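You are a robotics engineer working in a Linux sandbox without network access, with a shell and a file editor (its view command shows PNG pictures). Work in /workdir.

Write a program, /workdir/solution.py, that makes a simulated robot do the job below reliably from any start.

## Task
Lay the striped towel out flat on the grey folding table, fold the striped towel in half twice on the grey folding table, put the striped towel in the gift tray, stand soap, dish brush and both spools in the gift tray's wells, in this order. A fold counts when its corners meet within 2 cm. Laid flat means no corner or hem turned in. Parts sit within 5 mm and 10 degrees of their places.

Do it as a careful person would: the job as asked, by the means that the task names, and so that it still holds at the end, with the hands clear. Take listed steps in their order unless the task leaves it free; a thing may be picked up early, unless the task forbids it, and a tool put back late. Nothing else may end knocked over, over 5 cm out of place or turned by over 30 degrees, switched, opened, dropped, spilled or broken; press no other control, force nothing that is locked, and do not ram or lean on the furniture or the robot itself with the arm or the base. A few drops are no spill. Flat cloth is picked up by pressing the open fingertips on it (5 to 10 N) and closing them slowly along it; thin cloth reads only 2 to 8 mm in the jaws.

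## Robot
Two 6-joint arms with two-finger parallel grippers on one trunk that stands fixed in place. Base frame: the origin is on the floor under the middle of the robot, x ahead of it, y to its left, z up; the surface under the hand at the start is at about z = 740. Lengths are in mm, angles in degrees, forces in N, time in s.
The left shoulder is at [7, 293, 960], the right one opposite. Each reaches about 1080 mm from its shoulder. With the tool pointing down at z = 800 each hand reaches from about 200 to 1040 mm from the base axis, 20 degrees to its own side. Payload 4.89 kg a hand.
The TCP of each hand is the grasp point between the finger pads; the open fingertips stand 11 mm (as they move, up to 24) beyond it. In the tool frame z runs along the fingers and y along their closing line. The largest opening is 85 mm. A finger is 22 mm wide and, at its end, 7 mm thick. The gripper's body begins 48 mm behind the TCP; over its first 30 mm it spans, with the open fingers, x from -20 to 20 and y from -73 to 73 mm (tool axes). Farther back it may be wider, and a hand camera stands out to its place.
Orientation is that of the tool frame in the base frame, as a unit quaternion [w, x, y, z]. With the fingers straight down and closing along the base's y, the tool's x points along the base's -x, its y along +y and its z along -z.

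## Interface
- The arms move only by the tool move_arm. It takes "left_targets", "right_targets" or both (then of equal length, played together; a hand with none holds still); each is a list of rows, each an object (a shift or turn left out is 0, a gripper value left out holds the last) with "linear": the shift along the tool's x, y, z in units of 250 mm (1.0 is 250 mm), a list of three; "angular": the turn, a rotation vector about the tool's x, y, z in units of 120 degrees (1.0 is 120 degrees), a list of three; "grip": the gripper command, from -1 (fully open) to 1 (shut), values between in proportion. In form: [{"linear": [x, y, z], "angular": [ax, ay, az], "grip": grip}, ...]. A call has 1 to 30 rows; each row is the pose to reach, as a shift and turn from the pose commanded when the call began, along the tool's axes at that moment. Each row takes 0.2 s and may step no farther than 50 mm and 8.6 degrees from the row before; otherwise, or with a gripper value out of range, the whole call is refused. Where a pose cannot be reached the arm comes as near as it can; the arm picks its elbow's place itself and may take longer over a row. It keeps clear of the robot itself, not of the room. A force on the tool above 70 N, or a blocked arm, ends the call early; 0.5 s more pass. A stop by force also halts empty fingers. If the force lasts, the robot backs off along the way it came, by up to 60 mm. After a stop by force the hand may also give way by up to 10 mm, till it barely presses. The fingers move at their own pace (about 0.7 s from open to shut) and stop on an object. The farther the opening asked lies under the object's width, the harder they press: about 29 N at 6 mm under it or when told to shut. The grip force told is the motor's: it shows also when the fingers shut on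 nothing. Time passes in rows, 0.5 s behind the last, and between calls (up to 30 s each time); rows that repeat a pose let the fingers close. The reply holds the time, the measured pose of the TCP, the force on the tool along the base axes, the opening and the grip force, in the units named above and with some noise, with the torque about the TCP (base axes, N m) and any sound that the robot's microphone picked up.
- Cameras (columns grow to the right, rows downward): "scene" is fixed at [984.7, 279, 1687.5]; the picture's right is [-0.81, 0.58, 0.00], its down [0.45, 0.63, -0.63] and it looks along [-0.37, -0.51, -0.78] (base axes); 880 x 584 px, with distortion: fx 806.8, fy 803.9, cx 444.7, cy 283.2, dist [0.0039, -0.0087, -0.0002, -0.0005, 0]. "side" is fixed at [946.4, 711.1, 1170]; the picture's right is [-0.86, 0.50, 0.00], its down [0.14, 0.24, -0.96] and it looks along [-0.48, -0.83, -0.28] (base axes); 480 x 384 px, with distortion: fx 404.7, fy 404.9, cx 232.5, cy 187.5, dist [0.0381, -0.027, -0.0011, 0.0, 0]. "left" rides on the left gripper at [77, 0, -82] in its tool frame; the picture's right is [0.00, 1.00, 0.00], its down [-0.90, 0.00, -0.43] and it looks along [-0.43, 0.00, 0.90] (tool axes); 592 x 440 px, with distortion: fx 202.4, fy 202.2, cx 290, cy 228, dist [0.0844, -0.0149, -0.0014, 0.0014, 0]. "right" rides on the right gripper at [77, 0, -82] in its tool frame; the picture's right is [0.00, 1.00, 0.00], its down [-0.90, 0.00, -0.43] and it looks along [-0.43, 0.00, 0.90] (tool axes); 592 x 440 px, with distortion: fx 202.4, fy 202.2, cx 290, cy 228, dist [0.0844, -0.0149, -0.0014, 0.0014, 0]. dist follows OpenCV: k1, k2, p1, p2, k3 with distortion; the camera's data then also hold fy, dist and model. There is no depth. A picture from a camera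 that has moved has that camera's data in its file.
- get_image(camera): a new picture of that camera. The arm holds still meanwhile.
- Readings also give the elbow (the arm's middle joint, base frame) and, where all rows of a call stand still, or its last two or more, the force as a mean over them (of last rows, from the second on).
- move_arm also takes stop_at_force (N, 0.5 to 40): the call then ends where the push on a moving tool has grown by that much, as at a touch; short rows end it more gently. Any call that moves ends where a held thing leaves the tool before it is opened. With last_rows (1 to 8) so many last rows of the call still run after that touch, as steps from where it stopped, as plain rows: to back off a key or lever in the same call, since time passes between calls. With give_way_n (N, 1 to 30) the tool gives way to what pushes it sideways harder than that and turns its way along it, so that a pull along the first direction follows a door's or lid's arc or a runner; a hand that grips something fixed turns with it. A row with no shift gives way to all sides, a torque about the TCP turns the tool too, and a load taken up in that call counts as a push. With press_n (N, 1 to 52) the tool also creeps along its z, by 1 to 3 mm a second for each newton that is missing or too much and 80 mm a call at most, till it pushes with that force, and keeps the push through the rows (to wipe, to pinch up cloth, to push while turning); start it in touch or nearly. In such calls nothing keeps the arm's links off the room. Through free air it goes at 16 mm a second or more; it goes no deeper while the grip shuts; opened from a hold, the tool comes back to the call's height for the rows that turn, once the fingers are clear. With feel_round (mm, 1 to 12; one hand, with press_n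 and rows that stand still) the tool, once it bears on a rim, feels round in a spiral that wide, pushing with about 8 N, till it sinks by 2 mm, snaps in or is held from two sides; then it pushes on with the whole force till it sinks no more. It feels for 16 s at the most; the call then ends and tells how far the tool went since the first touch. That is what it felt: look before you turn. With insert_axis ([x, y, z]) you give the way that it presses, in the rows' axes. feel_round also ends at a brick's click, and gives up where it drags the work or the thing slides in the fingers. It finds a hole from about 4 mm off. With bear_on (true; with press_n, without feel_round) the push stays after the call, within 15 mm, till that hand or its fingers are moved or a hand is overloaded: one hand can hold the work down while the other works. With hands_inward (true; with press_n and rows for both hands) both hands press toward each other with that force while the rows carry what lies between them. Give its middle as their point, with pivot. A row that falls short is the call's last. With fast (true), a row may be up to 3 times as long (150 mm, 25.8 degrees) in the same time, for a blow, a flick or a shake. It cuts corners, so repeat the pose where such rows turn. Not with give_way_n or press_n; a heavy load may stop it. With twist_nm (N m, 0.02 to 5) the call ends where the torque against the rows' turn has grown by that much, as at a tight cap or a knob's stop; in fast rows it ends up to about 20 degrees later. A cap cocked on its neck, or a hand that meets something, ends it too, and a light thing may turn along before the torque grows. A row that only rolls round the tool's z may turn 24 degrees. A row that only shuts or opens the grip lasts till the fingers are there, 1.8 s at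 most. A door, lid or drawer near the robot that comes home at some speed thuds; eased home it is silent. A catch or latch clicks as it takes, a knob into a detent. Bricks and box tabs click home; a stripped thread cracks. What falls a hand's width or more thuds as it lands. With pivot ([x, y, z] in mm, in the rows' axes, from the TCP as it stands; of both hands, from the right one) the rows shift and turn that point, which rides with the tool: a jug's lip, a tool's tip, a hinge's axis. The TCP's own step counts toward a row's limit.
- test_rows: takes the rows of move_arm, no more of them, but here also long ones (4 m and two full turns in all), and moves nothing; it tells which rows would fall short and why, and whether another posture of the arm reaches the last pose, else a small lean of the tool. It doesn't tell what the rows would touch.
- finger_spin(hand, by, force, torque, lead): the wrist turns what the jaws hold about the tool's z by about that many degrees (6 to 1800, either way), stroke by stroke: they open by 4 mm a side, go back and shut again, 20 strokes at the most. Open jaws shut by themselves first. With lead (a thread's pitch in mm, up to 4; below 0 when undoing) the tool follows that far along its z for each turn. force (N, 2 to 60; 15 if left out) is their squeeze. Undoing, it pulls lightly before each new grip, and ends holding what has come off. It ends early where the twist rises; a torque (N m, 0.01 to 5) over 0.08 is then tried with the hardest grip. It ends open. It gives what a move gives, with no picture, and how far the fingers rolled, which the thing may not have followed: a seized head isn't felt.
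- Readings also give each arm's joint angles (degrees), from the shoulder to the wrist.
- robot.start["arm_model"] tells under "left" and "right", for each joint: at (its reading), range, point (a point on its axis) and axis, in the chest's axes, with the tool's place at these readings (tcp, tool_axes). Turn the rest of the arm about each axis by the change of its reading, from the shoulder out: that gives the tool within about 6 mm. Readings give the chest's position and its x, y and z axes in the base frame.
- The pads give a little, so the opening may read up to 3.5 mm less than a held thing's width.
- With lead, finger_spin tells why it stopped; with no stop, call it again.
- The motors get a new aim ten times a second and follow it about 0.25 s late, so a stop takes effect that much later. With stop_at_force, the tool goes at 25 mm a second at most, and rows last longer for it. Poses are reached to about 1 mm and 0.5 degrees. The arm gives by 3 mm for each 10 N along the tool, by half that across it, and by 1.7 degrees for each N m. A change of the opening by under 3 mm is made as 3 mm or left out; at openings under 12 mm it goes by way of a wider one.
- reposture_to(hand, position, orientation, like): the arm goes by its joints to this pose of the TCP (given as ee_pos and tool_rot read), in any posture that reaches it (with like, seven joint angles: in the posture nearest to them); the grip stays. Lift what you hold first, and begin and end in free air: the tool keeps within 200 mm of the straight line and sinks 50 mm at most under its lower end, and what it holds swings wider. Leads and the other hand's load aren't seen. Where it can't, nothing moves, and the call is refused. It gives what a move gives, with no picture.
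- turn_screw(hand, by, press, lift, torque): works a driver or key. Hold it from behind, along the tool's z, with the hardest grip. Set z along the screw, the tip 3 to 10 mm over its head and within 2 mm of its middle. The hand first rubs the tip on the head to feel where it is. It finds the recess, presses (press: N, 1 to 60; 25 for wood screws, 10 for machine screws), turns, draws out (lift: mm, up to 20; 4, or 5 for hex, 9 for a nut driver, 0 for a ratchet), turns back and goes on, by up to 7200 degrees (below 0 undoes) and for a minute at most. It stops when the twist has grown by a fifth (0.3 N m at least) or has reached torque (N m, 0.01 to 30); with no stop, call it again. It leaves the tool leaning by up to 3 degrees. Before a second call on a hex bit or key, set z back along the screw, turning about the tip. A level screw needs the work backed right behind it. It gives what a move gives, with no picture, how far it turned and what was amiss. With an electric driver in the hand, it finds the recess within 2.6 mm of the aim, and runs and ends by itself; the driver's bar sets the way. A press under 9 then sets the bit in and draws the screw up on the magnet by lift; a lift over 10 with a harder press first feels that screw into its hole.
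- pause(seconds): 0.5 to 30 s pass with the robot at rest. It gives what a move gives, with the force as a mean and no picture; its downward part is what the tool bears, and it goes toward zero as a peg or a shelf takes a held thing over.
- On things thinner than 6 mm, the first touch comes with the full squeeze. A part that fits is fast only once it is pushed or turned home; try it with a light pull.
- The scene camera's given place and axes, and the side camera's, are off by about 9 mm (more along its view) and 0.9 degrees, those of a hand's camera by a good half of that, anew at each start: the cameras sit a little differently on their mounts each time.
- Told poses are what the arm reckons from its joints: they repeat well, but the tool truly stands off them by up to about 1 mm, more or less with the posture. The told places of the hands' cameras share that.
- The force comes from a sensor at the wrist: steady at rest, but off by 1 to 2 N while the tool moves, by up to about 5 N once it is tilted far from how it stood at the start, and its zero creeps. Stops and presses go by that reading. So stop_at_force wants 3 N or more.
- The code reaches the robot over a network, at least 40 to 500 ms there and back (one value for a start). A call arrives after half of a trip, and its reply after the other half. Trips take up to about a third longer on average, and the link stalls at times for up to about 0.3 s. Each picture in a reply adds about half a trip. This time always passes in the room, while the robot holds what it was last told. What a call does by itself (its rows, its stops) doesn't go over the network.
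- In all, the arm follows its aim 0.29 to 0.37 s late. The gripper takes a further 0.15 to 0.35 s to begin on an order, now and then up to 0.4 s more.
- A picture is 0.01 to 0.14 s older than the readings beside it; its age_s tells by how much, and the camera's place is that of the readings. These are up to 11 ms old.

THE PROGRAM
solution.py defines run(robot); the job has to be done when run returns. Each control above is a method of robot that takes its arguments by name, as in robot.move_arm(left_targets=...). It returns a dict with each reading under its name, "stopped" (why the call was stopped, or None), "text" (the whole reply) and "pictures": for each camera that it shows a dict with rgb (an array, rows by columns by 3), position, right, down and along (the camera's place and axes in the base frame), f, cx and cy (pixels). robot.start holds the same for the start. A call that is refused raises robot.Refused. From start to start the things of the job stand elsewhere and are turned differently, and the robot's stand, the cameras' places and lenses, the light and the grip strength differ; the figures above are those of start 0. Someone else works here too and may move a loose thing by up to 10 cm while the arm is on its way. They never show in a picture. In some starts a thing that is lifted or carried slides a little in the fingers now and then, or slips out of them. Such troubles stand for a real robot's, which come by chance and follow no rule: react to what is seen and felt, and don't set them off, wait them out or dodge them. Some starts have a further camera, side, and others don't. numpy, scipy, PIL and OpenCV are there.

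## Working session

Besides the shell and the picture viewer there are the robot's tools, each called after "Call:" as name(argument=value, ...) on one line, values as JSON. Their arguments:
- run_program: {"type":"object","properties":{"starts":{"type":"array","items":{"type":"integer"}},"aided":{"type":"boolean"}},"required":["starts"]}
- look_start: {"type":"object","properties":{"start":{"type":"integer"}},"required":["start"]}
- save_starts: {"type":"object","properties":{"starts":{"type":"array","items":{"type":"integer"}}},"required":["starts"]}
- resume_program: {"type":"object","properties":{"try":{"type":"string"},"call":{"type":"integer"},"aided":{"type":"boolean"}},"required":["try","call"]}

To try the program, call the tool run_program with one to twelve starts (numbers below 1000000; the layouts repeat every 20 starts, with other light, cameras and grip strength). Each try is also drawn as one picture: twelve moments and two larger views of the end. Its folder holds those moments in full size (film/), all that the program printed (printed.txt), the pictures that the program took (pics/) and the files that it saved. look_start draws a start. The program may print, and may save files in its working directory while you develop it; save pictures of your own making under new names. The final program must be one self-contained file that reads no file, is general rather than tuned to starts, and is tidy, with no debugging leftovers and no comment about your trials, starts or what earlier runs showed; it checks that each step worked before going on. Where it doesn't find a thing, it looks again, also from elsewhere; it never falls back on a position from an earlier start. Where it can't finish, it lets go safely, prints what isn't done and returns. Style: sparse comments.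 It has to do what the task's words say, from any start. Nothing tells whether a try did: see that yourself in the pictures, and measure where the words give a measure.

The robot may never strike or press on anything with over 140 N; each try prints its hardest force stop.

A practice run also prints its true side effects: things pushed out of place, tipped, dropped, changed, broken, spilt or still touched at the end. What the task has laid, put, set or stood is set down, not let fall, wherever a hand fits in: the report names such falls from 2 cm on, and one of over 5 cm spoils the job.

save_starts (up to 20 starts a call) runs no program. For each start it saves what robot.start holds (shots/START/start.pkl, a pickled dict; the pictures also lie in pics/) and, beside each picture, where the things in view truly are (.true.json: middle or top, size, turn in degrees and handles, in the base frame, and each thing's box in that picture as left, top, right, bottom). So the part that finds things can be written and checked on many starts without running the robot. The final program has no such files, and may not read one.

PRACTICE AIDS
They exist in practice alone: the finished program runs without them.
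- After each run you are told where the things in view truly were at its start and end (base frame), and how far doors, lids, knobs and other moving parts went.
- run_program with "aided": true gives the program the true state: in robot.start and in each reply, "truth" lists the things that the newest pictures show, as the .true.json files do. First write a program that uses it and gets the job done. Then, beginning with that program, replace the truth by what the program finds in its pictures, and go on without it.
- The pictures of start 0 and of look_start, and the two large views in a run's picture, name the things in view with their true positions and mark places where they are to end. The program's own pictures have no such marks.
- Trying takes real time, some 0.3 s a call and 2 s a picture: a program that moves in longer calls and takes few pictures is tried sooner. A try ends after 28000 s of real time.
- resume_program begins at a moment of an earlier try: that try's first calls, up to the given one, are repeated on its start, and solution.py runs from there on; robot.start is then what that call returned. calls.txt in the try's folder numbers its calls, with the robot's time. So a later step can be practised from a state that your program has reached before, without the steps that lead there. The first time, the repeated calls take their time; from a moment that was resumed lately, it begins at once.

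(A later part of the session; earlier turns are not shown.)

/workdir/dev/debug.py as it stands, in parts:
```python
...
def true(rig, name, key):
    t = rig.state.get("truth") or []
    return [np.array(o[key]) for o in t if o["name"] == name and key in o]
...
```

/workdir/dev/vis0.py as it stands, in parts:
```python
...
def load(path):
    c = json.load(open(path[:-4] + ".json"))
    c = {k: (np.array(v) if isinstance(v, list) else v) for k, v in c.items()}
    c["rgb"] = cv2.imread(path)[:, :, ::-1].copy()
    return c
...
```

```bash
cd /workdir; cat src/50_towel.py src/60_job.py
```

```text
LONG, WIDE = 392.0, 263.0
BANDS = [(0, 9)] + [(a + 63.4 * k, b + 63.4 * k) for k in range(4) for a, b in ((23, 32), (40.5, 44.5))] + [(254.5, 263)]


def stripes(v):
    """How blue the towel is at v mm from the hem that has the wide stripe next to it."""
    return sum(np.clip(0.5 + np.minimum(v - a, b - v) / 3, 0, 1) for a, b in BANDS)


def disc(radius):
    return cv2.getStructuringElement(cv2.MORPH_ELLIPSE, (2 * int(radius) + 1,) * 2)


class Corner:
    """A corner of the towel: `along` runs down its hem, `inward` across the stripes; `hem` tells the two hems apart."""

    def __init__(self, xy, along, inward, hem=None, score=0.0):
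        self.xy, self.along, self.inward, self.hem, self.score = xy, along, inward, hem, score

    def at(self, u, v):
        return self.xy + np.multiply.outer(u, self.along) + np.multiply.outer(v, self.inward)


class Cloth:
    """The towel as the views show it from above."""

    def __init__(self, views, centre, half, keep_out=None, step=1.5):
        self.grid = grid = Grid(centre, half, step)
        points = grid.points(TABLE + 2)
        colour, detail, best = np.zeros((*grid.shape, 3), np.float32), np.zeros(grid.shape), np.zeros(grid.shape)
        for view in views:
            values, seen = view.sample(view.log, points)
            seen = cv2.erode(np.uint8(seen), disc(7 / step)) > 0
            if seen.any():
                values -= np.median(values[seen], axis=0)
                grey = values[..., :2].mean(2)
                fine = cv2.GaussianBlur(np.abs(cv2.GaussianBlur(grey, (0, 0), 0.9 / step) - cv2.GaussianBlur(grey, (0, 0), 2.2 / step)), (0, 0), 2 / step)
                nearness = seen / np.linalg.norm(points - view.pose()[0], axis=2)
                better = nearness > best
                colour[better], best[better] = values[better], nearness[better]
                detail[better] = fine[better] / (np.percentile(fine[seen], 25) + 1e-3)
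        self.seen, self.colour = best > 0, colour
        usable = self.seen if keep_out is None else self.seen & ~keep_out(points)
        tint = cv2.GaussianBlur(colour[..., 2] - colour[..., 0], (0, 0), 0.8 / step)
        ground = cv2.blur(cv2.morphologyEx(np.maximum(tint, -0.1), cv2.MORPH_OPEN, disc(12 / step)), (9, 9))
        blue = (tint - np.minimum(ground, 0.2)) * (colour[..., 2] > -1.3)
        level = np.clip(0.8 * cv2.dilate(blue, disc(15 / step)), 0.3, 0.9)
        blue = np.clip((blue - 0.06) / (level - 0.06), 0, 1) * usable
        lines = cv2.morphologyEx(np.uint8(blue > 0.55), cv2.MORPH_OPEN, np.ones((2, 2)))
        lines &= np.uint8(ndimage.binary_dilation(cv2.erode(lines, disc(14 / step)), iterations=int(30 / step)) == 0)
        labels, count = ndimage.label(cv2.dilate(lines, disc(26 / step)))
        near = labels == 1 + np.argmax(ndimage.sum(lines, labels, range(1, count + 1))) if count else labels > 0
        self.blue, self.lines = blue * near, lines * near
        outline = (detail > 3.5) & (cv2.dilate(np.uint8(near), disc(22 / step)) > 0) & usable
        body = ndimage.binary_fill_holes(cv2.morphologyEx(np.uint8(outline), cv2.MORPH_CLOSE, disc(6 / step)))
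        body = cv2.dilate(cv2.erode(np.uint8(body), disc(12 / step)), disc(6 / step))
        labels, _ = ndimage.label(body | cv2.morphologyEx(self.lines, cv2.MORPH_CLOSE, disc(9 / step)))
        self.mask = ndimage.binary_fill_holes(np.isin(labels, labels[self.lines > 0]))
        self.points = grid.xy(np.argwhere(self.mask))
        self.area = len(self.points) * step ** 2
        rim = cv2.dilate(np.uint8(self.mask), disc(6 / step)) > 0
        self.whole = self.area > 4000 and self.seen[rim].all() and not (rim[[0, -1]].any() or rim[:, [0, -1]].any())

    def value(self, image, xy):
        return ndimage.map_coordinates(np.float32(image), np.moveaxis(self.grid.cell(xy), -1, 0), order=1)

    def corners(self):
        """Corners that lie open, best first, found by the pattern of stripe ends."""
        def pattern(u, v, hem):
            return np.clip(0.5 + u / 3, 0, 1) * stripes(WIDE - v if hem else v)

        def likeness(x, hem, flip):
            corner = Corner(x[:2], x[4] * heading(x[2]), x[5] * flip * heading(x[2] + 90 + x[3]), hem)
            return corner, self.value(smooth, corner.at(u, v)).ravel()

        if not self.lines.any():
            return []
        rows, columns = (slice(max(i.min() - 12, 0), i.max() + 12, 2) for i in np.nonzero(self.lines))
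        smooth = cv2.GaussianBlur(np.float32(self.blue), (0, 0), 1 / self.grid.step)
        coarse = cv2.GaussianBlur(smooth, (0, 0), 1.5 / self.grid.step)[rows, columns]
        cells = np.moveaxis(np.indices((49, 49)) - 24, 0, -1) * 2 * self.grid.step
        seeds = []
        for flip, angle in product((1, -1), range(0, 360, 10)):
            u, v = cells @ heading(angle), cells @ heading(angle + 90) * flip
            inside = np.float32((u > -14) & (u < 34) & (v > -14) & (v < 54))
            total, square = (cv2.filter2D(m, -1, inside, borderType=cv2.BORDER_CONSTANT) for m in (coarse, coarse ** 2))
            spread = np.sqrt(np.maximum(square - total ** 2 / inside.sum(), 0) + 3)
            for hem in (0, 1):
                kernel = pattern(u, v, hem) * inside
                kernel = np.float32(unit(kernel - kernel.sum() / inside.sum() * inside))
                score = cv2.filter2D(coarse, -1, kernel, borderType=cv2.BORDER_CONSTANT) / spread
                for i, j in np.argwhere((score == cv2.dilate(score, np.ones((9, 9)))) & (score > 0.5)):
                    seeds.append((score[i, j], self.grid.xy((rows.start + 2 * i, columns.start + 2 * j)), angle, hem, flip))
        u, v = np.meshgrid(np.arange(-14, 34, 2.0), np.arange(-14, 54, 1.5))
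        found, tried = [], []
        for _, xy, angle, hem, flip in sorted(seeds, key=lambda s: -s[0]):
            if len(tried) < 40 and not any(length(xy - t[0]) < 14 and abs(wrap(angle - t[1])) < 25 and t[2:] == (hem, flip) for t in tried):
                tried.append((xy, angle, hem, flip))
                wanted = pattern(u, v, hem).ravel()
                x = least_squares(lambda x: np.r_[likeness(np.r_[x[:4], 1, x[4]], hem, flip)[1] - wanted, x[3] / 15, (x[4] - 1) * 12],
                                  vec(*xy, angle, 0, 1), x_scale=(1, 1, 2, 2, 0.02), diff_step=None, max_nfev=12).x
                corner, seen = likeness(np.r_[x[:4], 1, x[4]], hem, flip)
                beyond = self.value(self.mask, corner.at(u, v)[(u < -7) | (v < -7)]).mean()
                corner.score = unit(seen - seen.mean()) @ unit(wanted - wanted.mean()) - abs(x[3]) / 300 - 0.08 * beyond
                corner.beyond, corner.skew, corner.scale = beyond, x[3], x[4]
                corner.inward = unit(corner.inward)
                found.append(corner)
        found.sort(key=lambda c: -c.score)
        return [c for i, c in enumerate(found) if all(length(c.xy - d.xy) > 25 for d in found[:i])]

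    def hem_end(self, corner):
        """Follows the hem from a corner; gives the place where it ends and how long it was."""
        p, angle, trail = corner.at(12, 4.5), bearing(corner.along), []
        side = np.sign(corner.along[0] * corner.inward[1] - corner.along[1] * corner.inward[0])
        ahead, turns = np.arange(4, 17, 3)[:, None], np.arange(-24, 25, 4)
        while len(trail) < (LONG - 12) / 6:
            fits = []
            for t in turns:
                line, across = p + ahead * heading(angle + t), heading(angle + t + 90)
                middle = np.mean([self.value(self.blue, line + k * across) for k in (-2, 0, 2)])
                fits.append((middle - 0.25 * self.value(self.blue, line + 10 * side * across).mean() - abs(t) / 250, t, middle))
            _, t, middle = max(fits)
            if middle < 0.35:
                break
            p, angle = p + 6 * heading(angle + t), angle + 0.6 * t
            trail.append(p)
        if len(trail) < 10:
            return None, 0
        along = unit(trail[-10] - trail[-2])
        inward = side * vec(along[1], -along[0])
        return Corner(trail[-1] - 4.5 * inward - 6 * along, along, inward, corner.hem), 18 + 6 * len(trail)

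    def tips(self):
        """The points of the outline that stick out, the sharpest first."""
        mask = np.float32(self.mask)
        around = disc(45 / self.grid.step).astype(np.float32)
        crowd = cv2.filter2D(mask, -1, around / around.sum(), borderType=cv2.BORDER_CONSTANT)
        edge = np.argwhere(self.mask & (cv2.erode(np.uint8(self.mask), disc(1)) == 0))
        xy, blue = self.grid.xy(edge), cv2.dilate(self.lines, disc(5 / self.grid.step))
        far = np.linalg.norm(xy - self.points.mean(0), axis=1)
        tips = []
        for i in np.argsort(crowd[tuple(edge.T)] - 0.25 * far / far.max() - 0.05 * blue[tuple(edge.T)]):
            if len(tips) < 6 and all(length(xy[i] - t) > 70 for t in tips):
                tips.append(xy[i])
        return tips

    def spot(self, tip, opening, way=None):
        """The place and closing line nearest the tip at which both fingertips come down on cloth."""
        near = self.points[np.linalg.norm(self.points - tip, axis=1) < 75][::3]
        best = (np.inf, None, None)
        for angle in range(0, 180, 15) if len(near) else ():
            d, across = heading(angle), heading(angle + 90)
            pads = [np.mean([self.value(self.mask, near + s * (opening / 2 + 8) * d + k * across) for k in (-9, -4, 0, 4, 9)], axis=0) for s in (-1, 1)]
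            cost = np.linalg.norm(near - tip, axis=1) + 60 * (1 - np.minimum(*pads)) + 1000 * (np.minimum(*pads) < 0.55)
            cost += 0 if way is None else 30 * (1 - abs(d @ way))
            if cost.min() < min(best[0], 1000):
                best = cost.min(), near[cost.argmin()], d if way is None or d @ way > 0 else -d
        return best[1:]

    def sheet(self, corners):
        """The four corners in turn, hem first, if the towel lies open with nothing turned in."""
        for a, b, c, d in (order for four in combinations([c for c in corners if c.score > 0.8][:7], 4)
                           for order in [sorted(four, key=lambda k: (k.hem, k.xy @ four[0].along))]):
            ring = np.array([a.xy, b.xy, d.xy, c.xy])
            sides = np.linalg.norm(ring - np.roll(ring, -1, 0), axis=1)
            if (a.hem, b.hem, c.hem, d.hem) == (0, 0, 1, 1) and np.all(np.abs(sides - (LONG, WIDE, LONG, WIDE)) < 45):
                return ring


class Job:
    def __init__(self, robot):
        self.rig = Rig(robot)

    def survey_room(self):
        """Finds the tray, calibrates both hand cameras on it, and finds the wall and the table's near edge."""
        rig = self.rig
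        views = [View(rig.state["pictures"][h], h, rig.mounts) for h in HANDS if h in rig.state.get("pictures", {})]
        sights = [Tray.sight(v) for v in views]
        for hand, x, y in (("right", 520, -300), ("left", 560, 0), ("right", 700, -300), ("left", 560, 300)):
            if max((s[1] for s in sights), default=0) > 0.65:
                break
            rig.travel(**{hand: pose((x, y, 1060), opening=85)})
            views.append(rig.look(hand))
            sights.append(Tray.sight(views[-1]))
        self.tray, fit = max(sights, key=lambda s: s[1])
        if fit < 0.5:
            raise Trouble("the gift tray was not found")
        for attempt in range(3):
            middle = self.tray.world(vec(35, 0, Tray.PLATE))
            plans = [("right", 300, 0, (0, 0)), ("right", 230, 0, (-20, 10)), ("right", 250, 80, (0, 20)), ("right", 230, 140, (-15, 5)),
                     ("left", 300, 0, (0, 25)), ("left", 270, 80, (-10, 35)), ("left", 250, -70, (-15, 20))]
            for hand, distance, yaw, lean in plans:
                views.append(rig.look_at(middle, [(hand, distance + k, yaw, np.add(lean, (-k / 5, k / 3))) for k in (0, 25, 50)]))
            rig.travel(left=pose(at_height(middle[:2] + (60, 370), 1020), opening=85), right=pose(at_height(middle[:2] - (60, 0), 1060), opening=85))
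            views = [v for v in views if v] + [rig.look(h) for h in HANDS]
            tray, fit = self.tray.refine(views, rig.mounts)
            if fit > 0.7:
                self.tray = tray
                break
            self.tray, views = Tray.sight(views[-1])[0], []
            rig.mounts.update({h: np.zeros(6) for h in HANDS})
        else:
            raise Trouble("the cameras could not be checked against the tray")
        x, y = self.tray.place[:2]
        rig.wall = y - 128 - self.step_in(views, (x + 50, y - 140), -Y, 450, 150, 1)
        self.edge = x - 127 - self.step_in(views, (x - 135, y + 150), -X, 250, 250, -1)
        self.middle = vec(np.clip(560, self.edge + 200, self.edge + 330), y + 126 + LONG / 2 + 65)

    @staticmethod
    def step_in(views, origin, way, far, wide, sign):
        """How far from the origin, along the way, a straight line crosses at which the table turns brighter (sign 1) or darker."""
        points = at_height(origin, TABLE) + np.arange(0, far, 2)[:, None, None] * way + np.arange(-wide, wide, 4)[:, None] * np.cross(way, Z)
        rises = []
        for view in views:
            values, seen = view.sample(view.log.mean(2), points)
            rises.append(np.where(seen[6:] & seen[:-6], sign * (values[6:] - values[:-6]), np.nan))
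        rises = np.ma.masked_invalid(np.hstack(rises))
        return 2 * np.argmax(np.ma.median(rises, axis=1).filled(0) * (rises.count(1) > 40)) + 6

    def off_table(self, points):
        return (points[..., 0] < self.edge - 40) | (points[..., 1] < self.tray.place[1] - 110)

    def see_towel(self, near=None, hands=HANDS):
        """Looks with the given hands, and again from elsewhere until all of the towel shows."""
        rig, views = self.rig, []
        centre, cloth = self.middle if near is None else near, None
        for shift in ((0, 0), (0, 0), (-130, 0), (130, 0), (0, 200), (0, -200)):
            for k in (1, 0.9, 0.8, 0.6, 0.4):
                x, y = k * (centre + shift) + (1 - k) * vec(500, 0)
                goals = {h: pose((x + 35, y + SIDE[h] * 120 * (len(hands) - 1), 1010), opening=85) for h in hands}
                if rig.clearance(goals, skip=1) > 10:
                    rig.travel(**goals)
                    views += [rig.look(h) for h in hands]
                    break
            cloth = Cloth(views, self.middle, vec(380, 460), self.off_table)
            if cloth.whole or (len(hands) == 1 and cloth.area > 4000):
                break
            if cloth.area > 1000:
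                centre = (cloth.points.min(0) + cloth.points.max(0)) / 2
        if cloth.area < 4000:
            raise Trouble("the striped towel was not found")
        cloth.views = views
        return cloth

    def pinch(self, grasps, force=8, thick=False):
        """Presses the open fingertips on the cloth and closes them; grasps map hands to (pose, slide while closing)."""
        rig = self.rig
        rig.must({h: pose(at_height(p, TABLE + tip_reach(p[6]) + (16 if thick else 7)), p[3], opening=p[6]) for h, (p, _) in grasps.items()}, pace=30)
        rig.move({h: moved(rig.aim[h]) for h in grasps}, hold=7 if thick else 3, press_n=force)
        rig.move(*({h: moved(rig.aim[h], t * at_height(slide, 0), p[6] * (1 - t)) for h, (p, slide) in grasps.items()}
                   for t in (0.25, 0.5, 0.75, 1, 1)), press_n=force)
        return all(rig.width(h) > 0.8 for h in grasps)

    def let_go(self, hands=HANDS):
        rig = self.rig
        rig.grip(**{h: max(50, rig.aim[h][6]) for h in hands})
        rig.move({h: moved(rig.aim[h], Z * max(0, TABLE + 130 - rig.aim[h][2])) for h in hands})

    def grasp_poses(self, xy, yaws, opening):
        if self.tray.distance(xy) < opening / 2 + 22 or xy[0] < self.edge + 25:
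            return []
        return [pose(at_height(xy, TABLE + 40), yaw, opening=opening) for yaw in sorted(yaws, key=abs) if abs(yaw) < 215]

    def hang_out(self, cloth, corners, skip):
        """Hangs the towel from a corner or tip and draws it out, so that the corner across from it trails."""
        rig = self.rig
        places = [(c.at(32, 16), c.along) for c in corners if c.score > 0.86] + [cloth.spot(t, 44) for t in cloth.tips()]
        x, start = np.clip(520, self.edge + 135, None), max(self.tray.place[1] + 165, -90)
        top = pose((x, start, 1250))
        options = []
        for xy, way in places:
            for grasp in self.grasp_poses(xy, bearing(way) + vec(-270, -90, 90, 270), 44) if xy is not None else ():
                if rig.clearance({"left": grasp, "right": rig.HOME["right"]}, {"left": top}, skip=1, enough=5) > 5:
                    options.append(grasp)
                    break
        if not options:
            raise Trouble("no part of the towel can be reached")
        grasp = options[skip % len(options)]
        rig.travel(left=moved(grasp, 60 * Z, 44), right=rig.HOME["right"])
        if not self.pinch({"left": (grasp, (0, 0))}, 9, thick=True):
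            return False
        rise = moved(rig.aim["left"], 140 * Z)
        if rig.move({"left": rise}, {"left": top}, pace=40, hold=4):
            return False
        end = pose((x, start + 480, TABLE + 45))
        return not rig.move({"left": pose((x, start + 70, 1205))}, {"left": end}, pace=36) and rig.width("left") > 0.8

    def take_trailing_tip(self):
        rig = self.rig
        held = rig.at("left")[:2]
        cloth = self.see_towel(held - (0, 400), ["right"])
        tip = cloth.points[np.linalg.norm(cloth.points - held, axis=1).argmax()]
        corners = [c for c in cloth.corners() if c.score > 0.84 and length(c.xy - held) > length(tip - held) - 40]
        self.note("trailing", cloth, corners)
        xy, way = cloth.spot(corners[0].xy if corners else tip, 44, unit(held - tip))
        for grasp in self.grasp_poses(xy, [wrap(bearing(way) - 90)], 44) if xy is not None else ():
            if rig.clearance({"right": moved(grasp, 90 * Z, 44)}, {"right": grasp}, enough=5) > 5:
                rig.must({"right": moved(grasp, 90 * Z, 44)})
                return self.pinch({"right": (grasp, 22 * way)}, thick=True)

    def take_pair(self, cloth, ends):
        """Pinches a hem at both ends; gives the side, along x, on which the towel will hang from the hands."""
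        rig, options = self.rig, []
        places = [(c.at(37, 10), c.along) if c.score else cloth.spot(c.at(25, 8), 40, c.along) for c in ends]
        if any(xy is None for xy, _ in places):
            return 0
        for order in ((0, 1), (1, 0)):
            choices = []
            for h, i in zip(HANDS, order):
                xy, way = places[i]
                yaw = wrap(bearing(way) + 90 * SIDE[h])
                choices.append(self.grasp_poses(xy, [yaw, yaw - 360 * np.sign(yaw)], 40))
            for pair in product(*choices):
                grasps = dict(zip(HANDS, pair))
                span = max(length(pair[0][:2] - pair[1][:2]) - 45, 200)
                room = rig.clearance(grasps, {h: moved(p, 100 * Z) for h, p in grasps.items()}, self.holding(span, self.middle, 1040), skip=1, enough=5)
                if room > 5:
                    options.append((abs(pair[0][3]) + abs(pair[1][3]) - 3 * min(room, 30), order, grasps))
        if not options:
            return 0
        _, order, grasps = min(options, key=lambda o: o[0])
        rig.travel(**{h: moved(p, 60 * Z, 40) for h, p in grasps.items()})
        if not self.pinch({h: (grasps[h], 20 * places[i][1]) for h, i in zip(HANDS, order)}, thick=not ends[1].score):
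            return 0
        yaw = grasps[HANDS[order.index(0)]][3]
        return np.sign(ends[0].inward @ heading(yaw))

    @staticmethod
    def holding(span, xy, z):
        return {h: pose((xy[0], xy[1] + SIDE[h] * span / 2, z)) for h in HANDS}

    def stretch_and_lay(self, side, across=False):
        """Draws the towel taut between the hands and lays it down so that it trails to the given side."""
        rig = self.rig
        span = max(length(rig.at("left")[:2] - rig.at("right")[:2]) - 10, 200)
        x, y = self.middle + (0, 30 * across)
        start, end = x + side * (WIDE / 2 + 25), x - side * (WIDE / 2 - 10)
        if rig.move({h: moved(rig.aim[h], 100 * Z) for h in HANDS}, self.holding(span, (x, y), 1045), pace=36):
            return False
        if "force" not in str(rig.move(self.holding(480, (x, y), 1045), pace=5, stop_at_force=3.5)) or min(map(rig.width, HANDS)) < 0.8:
            return False
        span = rig.at("left")[1] - rig.at("right")[1] - 4
        self.note("span %.0f" % span)
        if rig.move(self.holding(span, (start, y), 1045), pace=30, hold=3):
            return False
        if rig.move(self.holding(span, (start - side * 50, y), 1005), self.holding(span, (end + side * 25, y), TABLE + 45),
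                    self.holding(span, (end, y), TABLE + 32), pace=30):
            return False
        rig.move({h: moved(rig.aim[h]) for h in HANDS}, hold=3, press_n=5)
        rig.move(*({h: moved(rig.aim[h], SIDE[h] * w / 2 * Y + (tip_reach(w) - tip_reach(0)) * Z, w) for h in HANDS}
                   for w in (14, 24, 34, 44, 54, 54)), press_n=5)
        return True

    def flatten(self):
        rig, hung = self.rig, 0
        for attempt in range(7):
            cloth = self.see_towel()
            corners = cloth.corners()
            self.note("flatten %d" % attempt, cloth, corners)
            ring = cloth.sheet(corners)
            if ring is not None and abs(wrap(2 * bearing(ring[1] - ring[0]) - 180)) < 20:
                sides = np.linalg.norm(ring - np.roll(ring, -1, 0), axis=1)
                self.note("sheet %s" % sides.round(1))
                if np.all(sides > vec(LONG, WIDE, LONG, WIDE) - 12):
                    return ring
            good = [c for c in corners if c.score > 0.86]
            pairs = [(a.score + b.score + 1, (a, b)) for a, b in combinations(good, 2) if a.hem == b.hem and length(a.xy - b.xy) > 170]
            for corner in good:
                end, run = cloth.hem_end(corner)
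                if run > 270:
                    pairs.append((corner.score + run / LONG, (corner, end)))
            side = 0
            for _, ends in sorted(pairs, key=lambda p: -p[0]):
                side = self.take_pair(cloth, ends)
                if side or rig.aim["left"][6] == 0:
                    self.note("pair %s %s side %d" % (ends[0].xy, ends[1].xy, side))
                    break
            if side:
                self.stretch_and_lay(side)
            elif rig.aim["left"][6] > 0:
                if self.hang_out(cloth, corners, hung // 2) and self.take_trailing_tip():
                    self.stretch_and_lay(1, across=True)
                hung += 1
            self.put_down()
        raise Trouble("the towel could not be laid flat")

    def put_down(self):
        """Lowers whatever cloth the hands still hold, opens them and lifts them clear."""
        rig = self.rig
        holding = [h for h in HANDS if rig.aim[h][6] == 0 and rig.width(h) > 0.8 and rig.aim[h][2] > TABLE + 60]
        if holding:
            rig.move({h: moved(rig.aim[h], (TABLE + 60 - rig.aim[h][2]) * Z) for h in holding}, pace=35)
        self.let_go()

    def note(self, *a):
        pass
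```

```bash
cd /workdir; cat dev/debug.py dev/lib.py dev/notes.py dev/e3.py dev/build.sh dev/dry.py
```

```text
# ---- dev only
import time, os, pickle, json
np.set_printoptions(suppress=True, precision=1, linewidth=200)
_logf = open("log.txt", "a", buffering=1)
def log(*a): print(*a, file=_logf)
def say(*a): print(*a); log(*a)
_move = Rig.move
def _logged(s, *legs, **kw):
    t = time.time(); r = _move(s, *legs, **kw)
    hs = [h for h in HANDS if any(h in l for l in legs)]
    log("  [%.1f|%.1fs]" % (s.state["clock"], time.time() - t), kw, r, *["%s p%s y%.0f l%s f%s w%.1f" % (h[0], s.at(h), s.aim[h][3], s.aim[h][4:6].round(), s.force(h), s.width(h)) for h in hs])
    if r == "fell short": log("SHORT", s.state["text"][:100], s.state["text"].split("chest axes")[1][60:500])
    return r
Rig.move = _logged
_look = Rig.look
VIEWS = []
def _looked(s, hand):
    v = _look(s, hand); VIEWS.append(v)
    v.index = len(VIEWS) - 1
    log("  look", hand, v.index, "w%.0f" % s.width(hand))
    with open("view%03d.pkl" % v.index, "wb") as f:
        p = dict(v.picture); p["rgb"] = cv2.imencode(".png", np.ascontiguousarray(p["rgb"]), [cv2.IMWRITE_PNG_COMPRESSION, 1])[1]
        pickle.dump((p, hand, {h: m.copy() for h, m in s.mounts.items()}, s.width(hand), s.state.get("truth"), s.state["clock"]), f)
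    return v
Rig.look = _looked
def true(rig, name, key):
    t = rig.state.get("truth") or []
    return [np.array(o[key]) for o in t if o["name"] == name and key in o]
def tw(rig, tag="", loud=False):
    if not true(rig, "striped towel", "own_corners"): return None
    C = true(rig, "striped towel", "own_corners")[0]
    d = np.linalg.norm(C[:, None] - C, axis=2)
    (say if loud else log)("TOWEL", tag, C.astype(int).tolist(), "open", true(rig, "striped towel", "lies_open")[0].item(), "top", true(rig, "striped towel", "top_z")[0], "sides", d[[0, 1, 2, 3], [1, 2, 3, 0]].round(), "diag", d[[0, 1], [2, 3]].round())
    return C
def layout():
    return int(os.getcwd().split("start")[-1]) % 20
def known(name, key):
    return [np.array(t[key]) for t in json.load(open(f"/workdir/shots/{layout()}/pics/000_scene.true.json"))["things"] if t["name"] == name and key in t]
def variant(n):
    k = 0
    while True:
        try:
            os.close(os.open("/workdir/dev/var/%d" % k, os.O_CREAT | os.O_EXCL)); say("VARIANT", k % n); return k % n
        except FileExistsError: k += 1
def bgr(im): return np.ascontiguousarray(im[:, :, ::-1])
def px(g, xy): return tuple(np.round(g.cell(xy))[::-1].astype(int).tolist())
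NOTES = [0]
def _note(s, tag, cloth=None, corners=None):
    C = tw(s.rig, "%.0fs " % s.rig.state["clock"] + tag)
    if C is None: log("NOTE", s.rig.state["clock"], tag)
    if cloth is not None:
        log("   corners", [(c.xy.round().tolist(), c.hem, round(c.score, 2)) for c in (corners or [])[:6]])
        im = drawcloth(cloth.views, cloth, C, corners, 0.8)
        g = cloth.grid; m = (cloth.points.min(0) + cloth.points.max(0)) / 2
        i, j = np.clip(g.cell(m).astype(int) - (130, 180), 0, np.maximum(np.array(g.shape) - (260, 360), 0))
        im = im[i:i + 260, j:j + 360].copy(); cv2.putText(im, tag, (4, 250), 0, 0.5, (0, 0, 0), 1, cv2.LINE_AA)
        cv2.imwrite("note%03d.png" % NOTES[0], im); NOTES[0] += 1
Job.note = _note
def drawcloth(v,c,C=None,corners=None,minscore=0.6):
    g=c.grid; vs=v if isinstance(v,list) else [v]
    im=np.zeros((*g.shape,3),np.uint8); best=np.zeros(g.shape); P=g.points(742)
    for v in vs:
        t,s=v.sample(v.rgb,P); near=s/np.linalg.norm(P-v.pose()[0],axis=2); im[near>best]=t[near>best]; best=np.maximum(best,near)
    im=bgr(im)
    cs,_=cv2.findContours(np.uint8(c.mask),cv2.RETR_LIST,cv2.CHAIN_APPROX_NONE); cv2.drawContours(im,cs,-1,(0,255,0),1)
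    if C is not None:
        for k,p in enumerate(C): cv2.circle(im,px(g,p),4,(0,0,255),1); cv2.putText(im,str(k),tuple(np.add(px(g,p),(5,-3)).tolist()),0,0.35,(0,0,255))
    for k in corners or []:
        if k.score>minscore:
            col=(255,0,255) if k.hem else (0,140,255)
            cv2.line(im,px(g,k.xy),px(g,k.at(34,0)),col,2); cv2.line(im,px(g,k.xy),px(g,k.at(0,54)),col,1)
            cv2.putText(im,'%.0f'%(k.score*100),px(g,k.at(-22,-22)),0,0.45,(0,0,0),1,cv2.LINE_AA)
    return im
import json, glob, sys, time, os, pickle
for _f in sorted(glob.glob('/workdir/src/*.py')): exec(compile(open(_f).read(), _f, 'exec'))
np.set_printoptions(suppress=True, precision=1, linewidth=200)
sys.path.insert(0, '/workdir/dev')
from mont import mont
def loadpic(path):
    c = json.load(open(path[:-4] + ".json"))
    c["rgb"] = cv2.imread(path)[:, :, ::-1].copy()
    return c
def loadview(path, mounts, opening=85.0):
    return View(loadpic(path), 'left' if 'left' in os.path.basename(path) else 'right', mounts, opening)
import functools
@functools.cache
def truth(n):
    return json.load(open(f'/workdir/shots/{n%20}/pics/000_scene.true.json'))['things']
def thing(n, name, key):
    return [np.array(t[key]) for t in truth(n) if t['name'] == name and key in t]
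def runview(run, i, mounts=None):
    p, hand, m, w, tr, clock = pickle.load(open(f'/workdir/runs/{run}/view{i:03d}.pkl', 'rb'))
    p['rgb'] = cv2.imdecode(p['rgb'], 1)
    v = View(p, hand, m if mounts is None else mounts, w); v.truth = tr; v.clock = clock; v.index = i
    return v
def runviews(run, mounts=None):
    return [runview(run, i, mounts) for i in range(len(glob.glob(f'/workdir/runs/{run}/view*.pkl')))]
def bgr(im): return np.ascontiguousarray(im[:, :, ::-1])
def px(g, xy): return tuple(np.round(g.cell(xy))[::-1].astype(int).tolist())
def drawcloth(v,c,C=None,corners=None,minscore=0.6):
    g=c.grid; vs=v if isinstance(v,list) else [v]
    im=np.zeros((*g.shape,3),np.uint8); best=np.zeros(g.shape); P=g.points(742)
    for v in vs:
        t,s=v.sample(v.rgb,P); near=s/np.linalg.norm(P-v.pose()[0],axis=2); im[near>best]=t[near>best]; best=np.maximum(best,near)
    im=bgr(im)
    cs,_=cv2.findContours(np.uint8(c.mask),cv2.RETR_LIST,cv2.CHAIN_APPROX_NONE); cv2.drawContours(im,cs,-1,(0,255,0),1)
    if C is not None:
        for k,p in enumerate(C): cv2.circle(im,px(g,p),4,(0,0,255),1); cv2.putText(im,str(k),tuple(np.add(px(g,p),(5,-3)).tolist()),0,0.35,(0,0,255))
    for k in corners or []:
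        if k.score>minscore:
            col=(255,0,255) if k.hem else (0,140,255)
            cv2.line(im,px(g,k.xy),px(g,k.at(34,0)),col,2); cv2.line(im,px(g,k.xy),px(g,k.at(0,54)),col,1)
            cv2.putText(im,'%.0f'%(k.score*100),px(g,k.at(-22,-22)),0,0.45,(0,0,0),1,cv2.LINE_AA)
    return im
import sys,glob; sys.path.insert(0,'/workdir/dev')
from mont import mont
fs=[]; cols=int(sys.argv[1]); w=int(sys.argv[2])
for r in sys.argv[3:]:
    sel=slice(None)
    if ':' in r: r,a,b=r.split(':'); sel=slice(int(a or 0),int(b) if b else None)
    fs+=sorted(glob.glob(f'/workdir/runs/{r}/note*.png'))[sel]
mont(fs,'/workdir/view/a.png',cols,w,[f.split('/')[-2][9:]+':'+f[-7:-4] for f in fs])
def run(robot):
    job = Job(robot)
    job.survey_room()
    tb = known("grey folding table", "top")[0]
    log("ROOM", job.tray.place - np.r_[known("gift tray", "centre")[0][:2], 0], job.rig.wall - tb[1], job.edge - tb[0], job.middle, job.rig.mounts)
    try: job.flatten()
    except Trouble as e: say(e)
#!/bin/sh
cd /workdir; cat src/*.py dev/debug.py "$@" > solution.py; python3 -m py_compile solution.py && wc -l solution.py
import sys, os, time
for n in map(int, sys.argv[1:]):
    os.makedirs(f'/tmp/dry/start{n}', exist_ok=True); os.chdir(f'/tmp/dry/start{n}'); os.system('rm -f *')
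    G = {}
    exec(compile(open('/workdir/solution.py').read(), 'solution.py', 'exec'), G); exec(open('/workdir/dev/fake.py').read(), G)
    t = time.time(); r = G['Fake'](n); G['run'](r); print('start', n, 'clock', round(r.s['clock']), 'cpu', round(time.time() - t, 1))
```

View /workdir/start0/pics/000_scene.png

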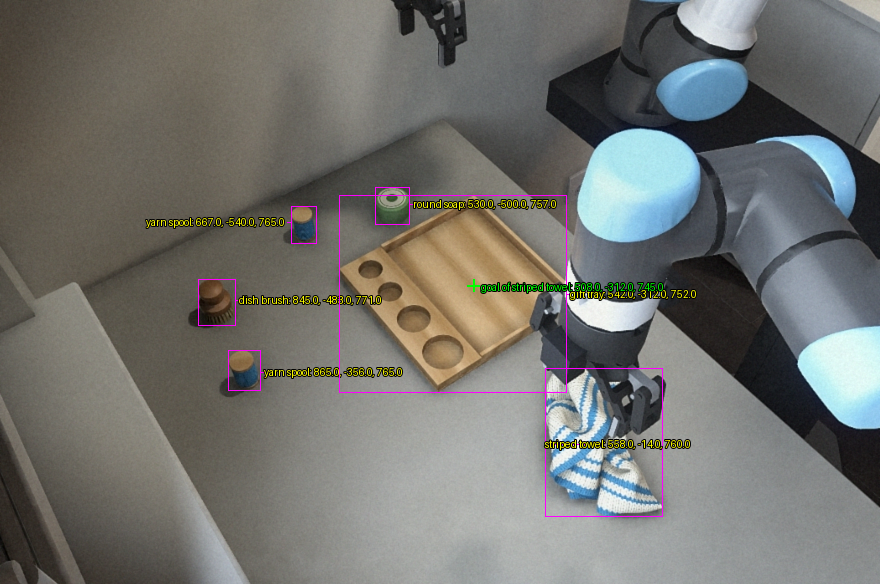

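```bash
cd /workdir; python3 - <<'E'
import json
t=json.load(open('shots/0/pics/000_scene.true.json'))
for x in t['things']: print(json.dumps(x)[:900])
print([k for k in t if k!='things'])
E
cat runs/017_start19/log.txt | cut -c1-230 | sed -n 28,90p
```

```text
{"name": "striped towel", "centre": [558.0, -14.0, 760.0], "corners": [[452.0, -63.0, 741.0], [518.0, -115.0, 761.0], [636.0, 9.0, 778.0], [548.0, 107.0, 753.0]], "top_z": 803.0, "own_corners": [[542.0, 93.0, 741.0], [626.0, -5.0, 741.0], [462.0, -39.0, 741.0], [627.0, 32.0, 744.0]], "lies_open": 0.19, "box": [545, 368, 662, 516]}
{"name": "grey folding table", "top": [688.0, 53.0, 740.0], "size": [1370.0, 700.0], "yaw": -90.0}
{"name": "gift tray", "top": [508.0, -312.0, 745.0], "size": [234.0, 168.0], "yaw": -90.0}
{"name": "round soap", "centre": [530.0, -500.0, 757.0], "size": [53.0, 53.0, 34.0], "yaw": -119.0, "tilt": 0, "foot_top_z": [740.0, 774.0], "box": [375, 187, 409, 224]}
{"name": "dish brush", "centre": [845.0, -483.0, 771.0], "size": [44.0, 44.0, 63.0], "yaw": 74.0, "tilt": 0, "foot_top_z": [740.0, 803.0], "box": [198, 279, 235, 325]}
{"name": "yarn spool", "centre": [667.0, -540.0, 765.0], "size": [32.0, 32.0, 50.0], "yaw": -45.0, "tilt": 0, "foot_top_z": [740.0, 790.0], "box": [291, 206, 316, 243]}
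{"name": "yarn spool", "centre": [865.0, -356.0, 765.0], "size": [32.0, 32.0, 50.0], "yaw": -21.0, "tilt": 0, "foot_top_z": [740.0, 790.0], "box": [228, 350, 260, 390]}
{"name": "gift tray", "centre": [542.0, -312.0, 752.0], "size": [250.0, 252.0, 24.0], "yaw": -90.0, "tilt": 0, "foot_top_z": [740.0, 764.0], "box": [339, 195, 566, 392]}
['time_s']
  [40.0|2.2s] {'pace': 30} None l p[477.7 133.6 778.3] y65 l[0. 0.] f[-0.4 -0.2 -0.1] w44.4
  [42.9|7.4s] {'hold': 7, 'press_n': 9} None l p[478.8 133.8 763.8] y65 l[-1. -0.] f[-0.4  0.8  8.6] w44.4
  [45.9|9.0s] {'press_n': 9} None l p[479.9 133.6 766.5] y65 l[-1. -0.] f[ 0.9  0.1 10. ] w10.1
  [50.4|13.7s] {'pace': 40, 'hold': 4} None l p[ 522.6  -90.5 1247.6] y0 l[0. 0.] f[ 0.3 -0.4 -0.6] w9.6
  [55.1|11.5s] {'pace': 36} None l p[517.8 390.5 785.8] y0 l[0. 0.] f[-0.6 -0.4  1.1] w9.6
  [58.6|8.7s] {} None l p[519.9 390.4 869.3] y0 l[0. 0.] f[-0.4  0.7 -0.2] w9.6 r p[ 553.   -11.4 1011.2] y0 l[0. 0.] f[-0.4 -0.3 -0.1] w85.2
  look right 13 w85
TOWEL 59s trailing [[541, 391, 831], [557, 162, 741], [463, 46, 741], [534, 241, 741]] open 0.51 top 858.0 sides [247. 149. 208. 175.] diag [365.  82.]
   corners []
  [61.2|4.9s] {} None r p[441.8  73.8 869. ] y0 l[0. 0.] f[ 0.  -0.4  0.1] w43.9
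  [62.7|3.5s] {'pace': 30} None r p[441.1  71.7 779. ] y0 l[0. 0.] f[-0.3 -0.2  0.4] w43.9
  [65.0|6.4s] {'hold': 7, 'press_n': 8} None r p[441.2  72.6 764.6] y0 l[-0. -0.] f[-1.2 -0.9  7.2] w44.4
  [66.7|5.6s] {'press_n': 8} None r p[441.9  94.3 767.2] y-0 l[-0. -0.] f[-0.2 -1.7  9.4] w3.6
  [70.4|11.2s] {'pace': 36} None l p[ 560.   255.  1045.1] y0 l[0. 0.] f[ 0.  -0.1 -0.5] w9.6 r p[ 561.3  -42.2 1042.5] y0 l[0. 0.] f[-0.7 -0.3 -0.3] w2.9
  [73.1|6.9s] {'pace': 5, 'stop_at_force': 3.5} stopped in row 11 (right hand): the force on the tool changed by as much as was asked; the commanded pose now lies on the row's line, as far along as the tool got l p[ 559.7  293.8 1
TOWEL 73s span 371 [[581, 293, 1006], [569, 2, 866], [575, -99, 1007], [549, 184, 823]] open 0.16 top 1033.0 sides [323. 174. 339. 215.] diag [392. 188.]
  [75.6|6.2s] {'pace': 30, 'hold': 3} None l p[ 717.3  290.8 1045.3] y0 l[0. 0.] f[-0.7 -1.5 -0.6] w9.1 r p[ 716.6  -78.6 1045.6] y0 l[0. 0.] f[-0.6  1.5 -0.2] w2.9
  [79.0|9.8s] {'pace': 30} None l p[438.2 290.6 771.5] y0 l[0. 0.] f[ 0.3 -1.8  0.1] w9.1 r p[437.8 -79.3 772.4] y0 l[0. 0.] f[0.2 1.7 1.4] w2.9
  [80.5|5.4s] {'hold': 3, 'press_n': 5} None l p[439.2 291.6 767.3] y0 l[-0.  0.] f[-0.4 -2.5  2.6] w9.1 r p[439.4 -79.1 769.9] y-0 l[0. 0.] f[-0.3  2.2  1.4] w2.9
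  [82.4|5.4s] {'press_n': 5} None l p[439.2 318.1 762.5] y0 l[-0.  0.] f[-0.1 -1.7  2.2] w54.5 r p[ 439.  -106.5  764.5] y-0 l[ 0. -0.] f[-0.4  0.4  0. ] w54.0
  [83.2|1.7s] {} None l p[439.2 318.1 762.6] y0 l[-0.  0.] f[-0.5 -1.8  2.1] w54.5 r p[ 439.  -106.4  764.5] y-0 l[ 0. -0.] f[-0.6  0.3  0. ] w54.0
  [84.5|2.1s] {} None l p[438.4 319.1 869. ] y0 l[-0.  0.] f[-0.1 -0.2 -0.2] w54.0 r p[ 439.5 -106.2  870.1] y-0 l[ 0. -0.] f[-0.4 -0.7  0. ] w54.0
  [86.5|1.8s] {} None l p[ 595.1  195.6 1010.4] y0 l[0. 0.] f[0.1 0.4 0.2] w85.2 r p[ 594.8  -44.7 1009.8] y0 l[0. 0.] f[-0.5 -0.7  0.2] w85.2
  look left 14 w85
  look right 15 w85
TOWEL 86s flatten 1 [[459, 311, 751], [603, 12, 747], [459, -114, 741], [618, 194, 744]] open 0.57 top 763.0 sides [332. 191. 347. 198.] diag [425. 183.]
   corners [([619.0, 195.0], 0, np.float64(0.97)), ([606.0, 15.0], 1, np.float64(0.95)), ([565.0, -18.0], 1, np.float64(0.78)), ([592.0, 212.0], 0, np.float64(0.78)), ([579.0, 53.0], 1, np.float64(0.71)), ([587.0, 141.0], 0, np.fl
  [89.9|1.8s] {} None l p[440.9 285.9 839.6] y0 l[0. 0.] f[ 0.6  0.5 -0.9] w40.1 r p[575.3  38.2 839.8] y37 l[0. 0.] f[-0.4  0.   0. ] w40.1
  [91.1|2.0s] {'pace': 30} None l p[441.2 286.8 778.5] y0 l[0. 0.] f[ 0.  -0.3  0.6] w40.1 r p[574.2  37.9 778.7] y37 l[0. 0.] f[ 0.  -0.3  1. ] w40.1
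  [93.4|5.2s] {'hold': 7, 'press_n': 8} None l p[441.3 287.6 765. ] y0 l[-0. -0.] f[-0.4  0.1  8.4] w40.3 r p[576.1  38.8 763.7] y37 l[0. 0.] f[-1.5 -1.8  9. ] w40.3
  [95.7|6.1s] {'press_n': 8} None l p[441.9 268.1 767.5] y0 l[-0. -0.] f[-0.4  2.4 11.3] w3.6 r p[564.1  54.7 765.5] y37 l[ 0. -1.] f[-1.   0.7  8.5] w2.9
TOWEL 96s pair [605.6  14.6] [436.5 315.3] side -1 [[452, 286, 742], [585, 41, 745], [462, -111, 741], [616, 196, 744]] open 0.52 top 761.0 sides [279. 196. 343. 187.] diag [397. 158.]
  [98.4|7.9s] {'pace': 36} None l p[ 559.9  194.  1043. ] y0 l[0. 0.] f[-0.5 -0.3  0.2] w3.1 r p[ 560.7  -41.3 1044.4] y0 l[0. 0.] f[ 0.1  0.  -0.3] w2.9
  [100.5|5.3s] {'pace': 5, 'stop_at_force': 3.5} stopped in row 8 (left hand): the force on the tool changed by as much as was asked; the commanded pose now lies on the row's line, as far along as the tool got l p[ 560.   221.1 10
TOWEL 100s span 285 [[570, 230, 1004], [565, -70, 993], [565, -111, 806], [539, 258, 805]] open 0.19 top 1038.0 sides [300. 191. 370. 203.] diag [394. 379.]
  [102.9|6.6s] {'pace': 30, 'hold': 3} None l p[ 403.6  218.3 1045. ] y0 l[0. 0.] f[-0.9  0.1 -1.1] w3.1 r p[ 403.6  -66.6 1044.2] y0 l[0. 0.] f[ 0.1 -0.2  0. ] w2.9
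  [106.4|10.6s] {'pace': 30} None l p[681.7 218.1 772.2] y0 l[0. 0.] f[-0.7 -0.2 -0.4] w3.1 r p[681.8 -64.8 772.8] y0 l[0. 0.] f[-0.5 -0.3  0.4] w2.9
  [107.9|4.4s] {'hold': 3, 'press_n': 5} None l p[681.8 218.5 766.8] y0 l[-0.  0.] f[-1.5 -0.5  5.6] w3.1 r p[681.2 -66.  765.4] y0 l[-0. -0.] f[-0.6 -0.4  4.6] w2.9
  [109.8|4.0s] {'press_n': 5} None l p[681.6 244.7 761.5] y-0 l[-0.  0.] f[-0.8 -2.5  3.8] w54.7 r p[681.1 -92.7 761.6] y0 l[-0. -0.] f[0.1 1.9 4.5] w54.0
  [110.6|2.0s] {} None l p[681.6 244.7 761.4] y-0 l[-0.  0.] f[-0.4 -2.6  3.7] w54.7 r p[681.1 -92.7 761.6] y0 l[-0. -0.] f[0.  1.8 4.2] w54.0
  [111.9|1.4s] {} None l p[680.9 245.4 868.9] y-0 l[-0.  0.] f[-0.1 -0.1 -0.8] w54.5 r p[680.7 -92.8 868. ] y0 l[-0. -0.] f[-0.6 -0.3 -0.2] w53.5
  [113.4|0.8s] {} None l p[ 595.8  195.9 1009.7] y0 l[0. 0.] f[ 0.2  0.5 -0.4] w85.2 r p[ 595.8  -43.6 1010.5] y0 l[0. 0.] f[-0.1  0.  -0.2] w85.2
  look left 16 w85
  look right 17 w85
TOWEL 113s flatten 2 [[698, 267, 743], [691, -117, 744], [487, -125, 741], [477, 257, 741]] open 0.86 top 758.0 sides [384. 204. 382. 221.] diag [445. 431.]
   corners [([691.0, -117.0], 1, np.float64(0.93)), ([692.0, 264.0], 1, np.float64(0.91)), ([468.0, -125.0], 1, np.float64(0.82)), ([640.0, -117.0], 1, np.float64(0.81)), ([695.0, -80.0], 1, np.float64(0.73)), ([691.0, 67.0], 1, n
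  [116.3|1.7s] {} None l p[680.  227.9 839.8] y-3 l[0. 0.] f[-0.5  0.2  0.5] w39.6 r p[682.2 -80.5 840.1] y-1 l[0. 0.] f[0.  0.1 0.8] w40.1
  [117.6|2.0s] {'pace': 30} None l p[680.7 227.5 770.6] y-3 l[0. 0.] f[-0.5 -0.8  0.1] w39.6 r p[681.5 -80.  769.8] y-1 l[0. 0.] f[0.  0.  0.3] w40.1
  [119.0|3.2s] {'hold': 3, 'press_n': 8} None l p[681.1 227.5 764.6] y-3 l[-0. -0.] f[-0.2  0.8  9. ] w40.1 r p[681.8 -80.1 763.8] y-1 l[-0. -0.] f[-1.9 -0.6  9.4] w40.3
  [120.7|4.3s] {'press_n': 8} None l p[680.6 208.4 766.2] y-3 l[-0. -0.] f[-1.4  2.  10.8] w2.9 r p[683.  -60.2 765.5] y-1 l[-0. -0.] f[ 1.6 -0.8  7.3] w2.9
TOWEL 121s pair [ 691.  -117.4] [692.5 264.2] side -1 [[700, 225, 741], [692, -86, 742], [489, -126, 742], [479, 258, 741]] open 0.8 top 758.0 sides [311. 207. 384. 223.] diag [410. 405.]
  [123.4|6.7s] {'pace': 36} None l p[ 559.1  206.7 1043.1] y0 l[0. 0.] f[-0.4 -0.3 -1.2] w2.9 r p[ 561.6  -52.9 1043.7] y0 l[0. 0.] f[ 0.3 -0.1  0.3] w2.9
  [125.1|5.7s] {'pace': 5, 'stop_at_force': 3.5} stopped in row 6 (left hand): the force on the tool changed by as much as was asked; the commanded pose now lies on the row's line, as far along as the tool got l p[ 559.9  220.8 10
TOWEL 125s span 286 [[574, 220, 997], [568, -71, 993], [541, -131, 805], [539, 259, 802]] open 0.16 top 1034.0 sides [291. 199. 390. 202.] diag [401. 382.]
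  [127.6|7.3s] {'pace': 30, 'hold': 3} None l p[ 403.8  219.5 1046. ] y0 l[0. 0.] f[ 0.3 -0.8 -0.8] w2.9 r p[ 404.4  -67.1 1044.7] y0 l[0. 0.] f[ 0.8 -0.1 -0.2] w2.9
  [131.0|9.8s] {'pace': 30} None l p[682.  217.2 772.4] y0 l[0. 0.] f[-0.9 -0.2 -0.3] w2.9 r p[681.7 -65.5 772.4] y0 l[0. 0.] f[ 0.  -0.5  0. ] w2.9
  [132.5|4.2s] {'hold': 3, 'press_n': 5} None l p[681.9 219.2 766.2] y-0 l[-0.  0.] f[-0.6 -0.7  2. ] w2.9 r p[681.6 -65.9 765.8] y0 l[-0. -0.] f[-0.6 -0.3  3.3] w2.9
  [134.4|4.5s] {'press_n': 5} None l p[681.8 245.5 762. ] y-0 l[-0.  0.] f[-0.1 -3.5  5. ] w54.7 r p[680.8 -92.1 761.4] y0 l[-0. -0.] f[-0.1  1.7  2.9] w54.5
  [135.2|2.0s] {} None l p[681.7 245.7 762. ] y-0 l[-0.  0.] f[ 0.3 -3.8  4.7] w54.7 r p[680.8 -92.1 761.3] y0 l[-0. -0.] f[0.1 1.6 2.8] w54.5
  [136.5|2.8s] {} None l p[681.7 245.8 867.3] y-0 l[-0.  0.] f[-0.5  0.  -0.1] w54.0 r p[682.2 -92.9 868.3] y0 l[-0. -0.] f[-0.3 -0.1 -0.8] w54.0
  [138.0|0.9s] {} None l p[ 596.9  195.6 1010.2] y0 l[0. 0.] f[ 0.2 -0.4  0.2] w85.2 r p[ 595.2  -43.9 1010.3] y0 l[0. 0.] f[ 0.2  0.8 -0.4] w85.2
  look left 18 w85
  look right 19 w85
```

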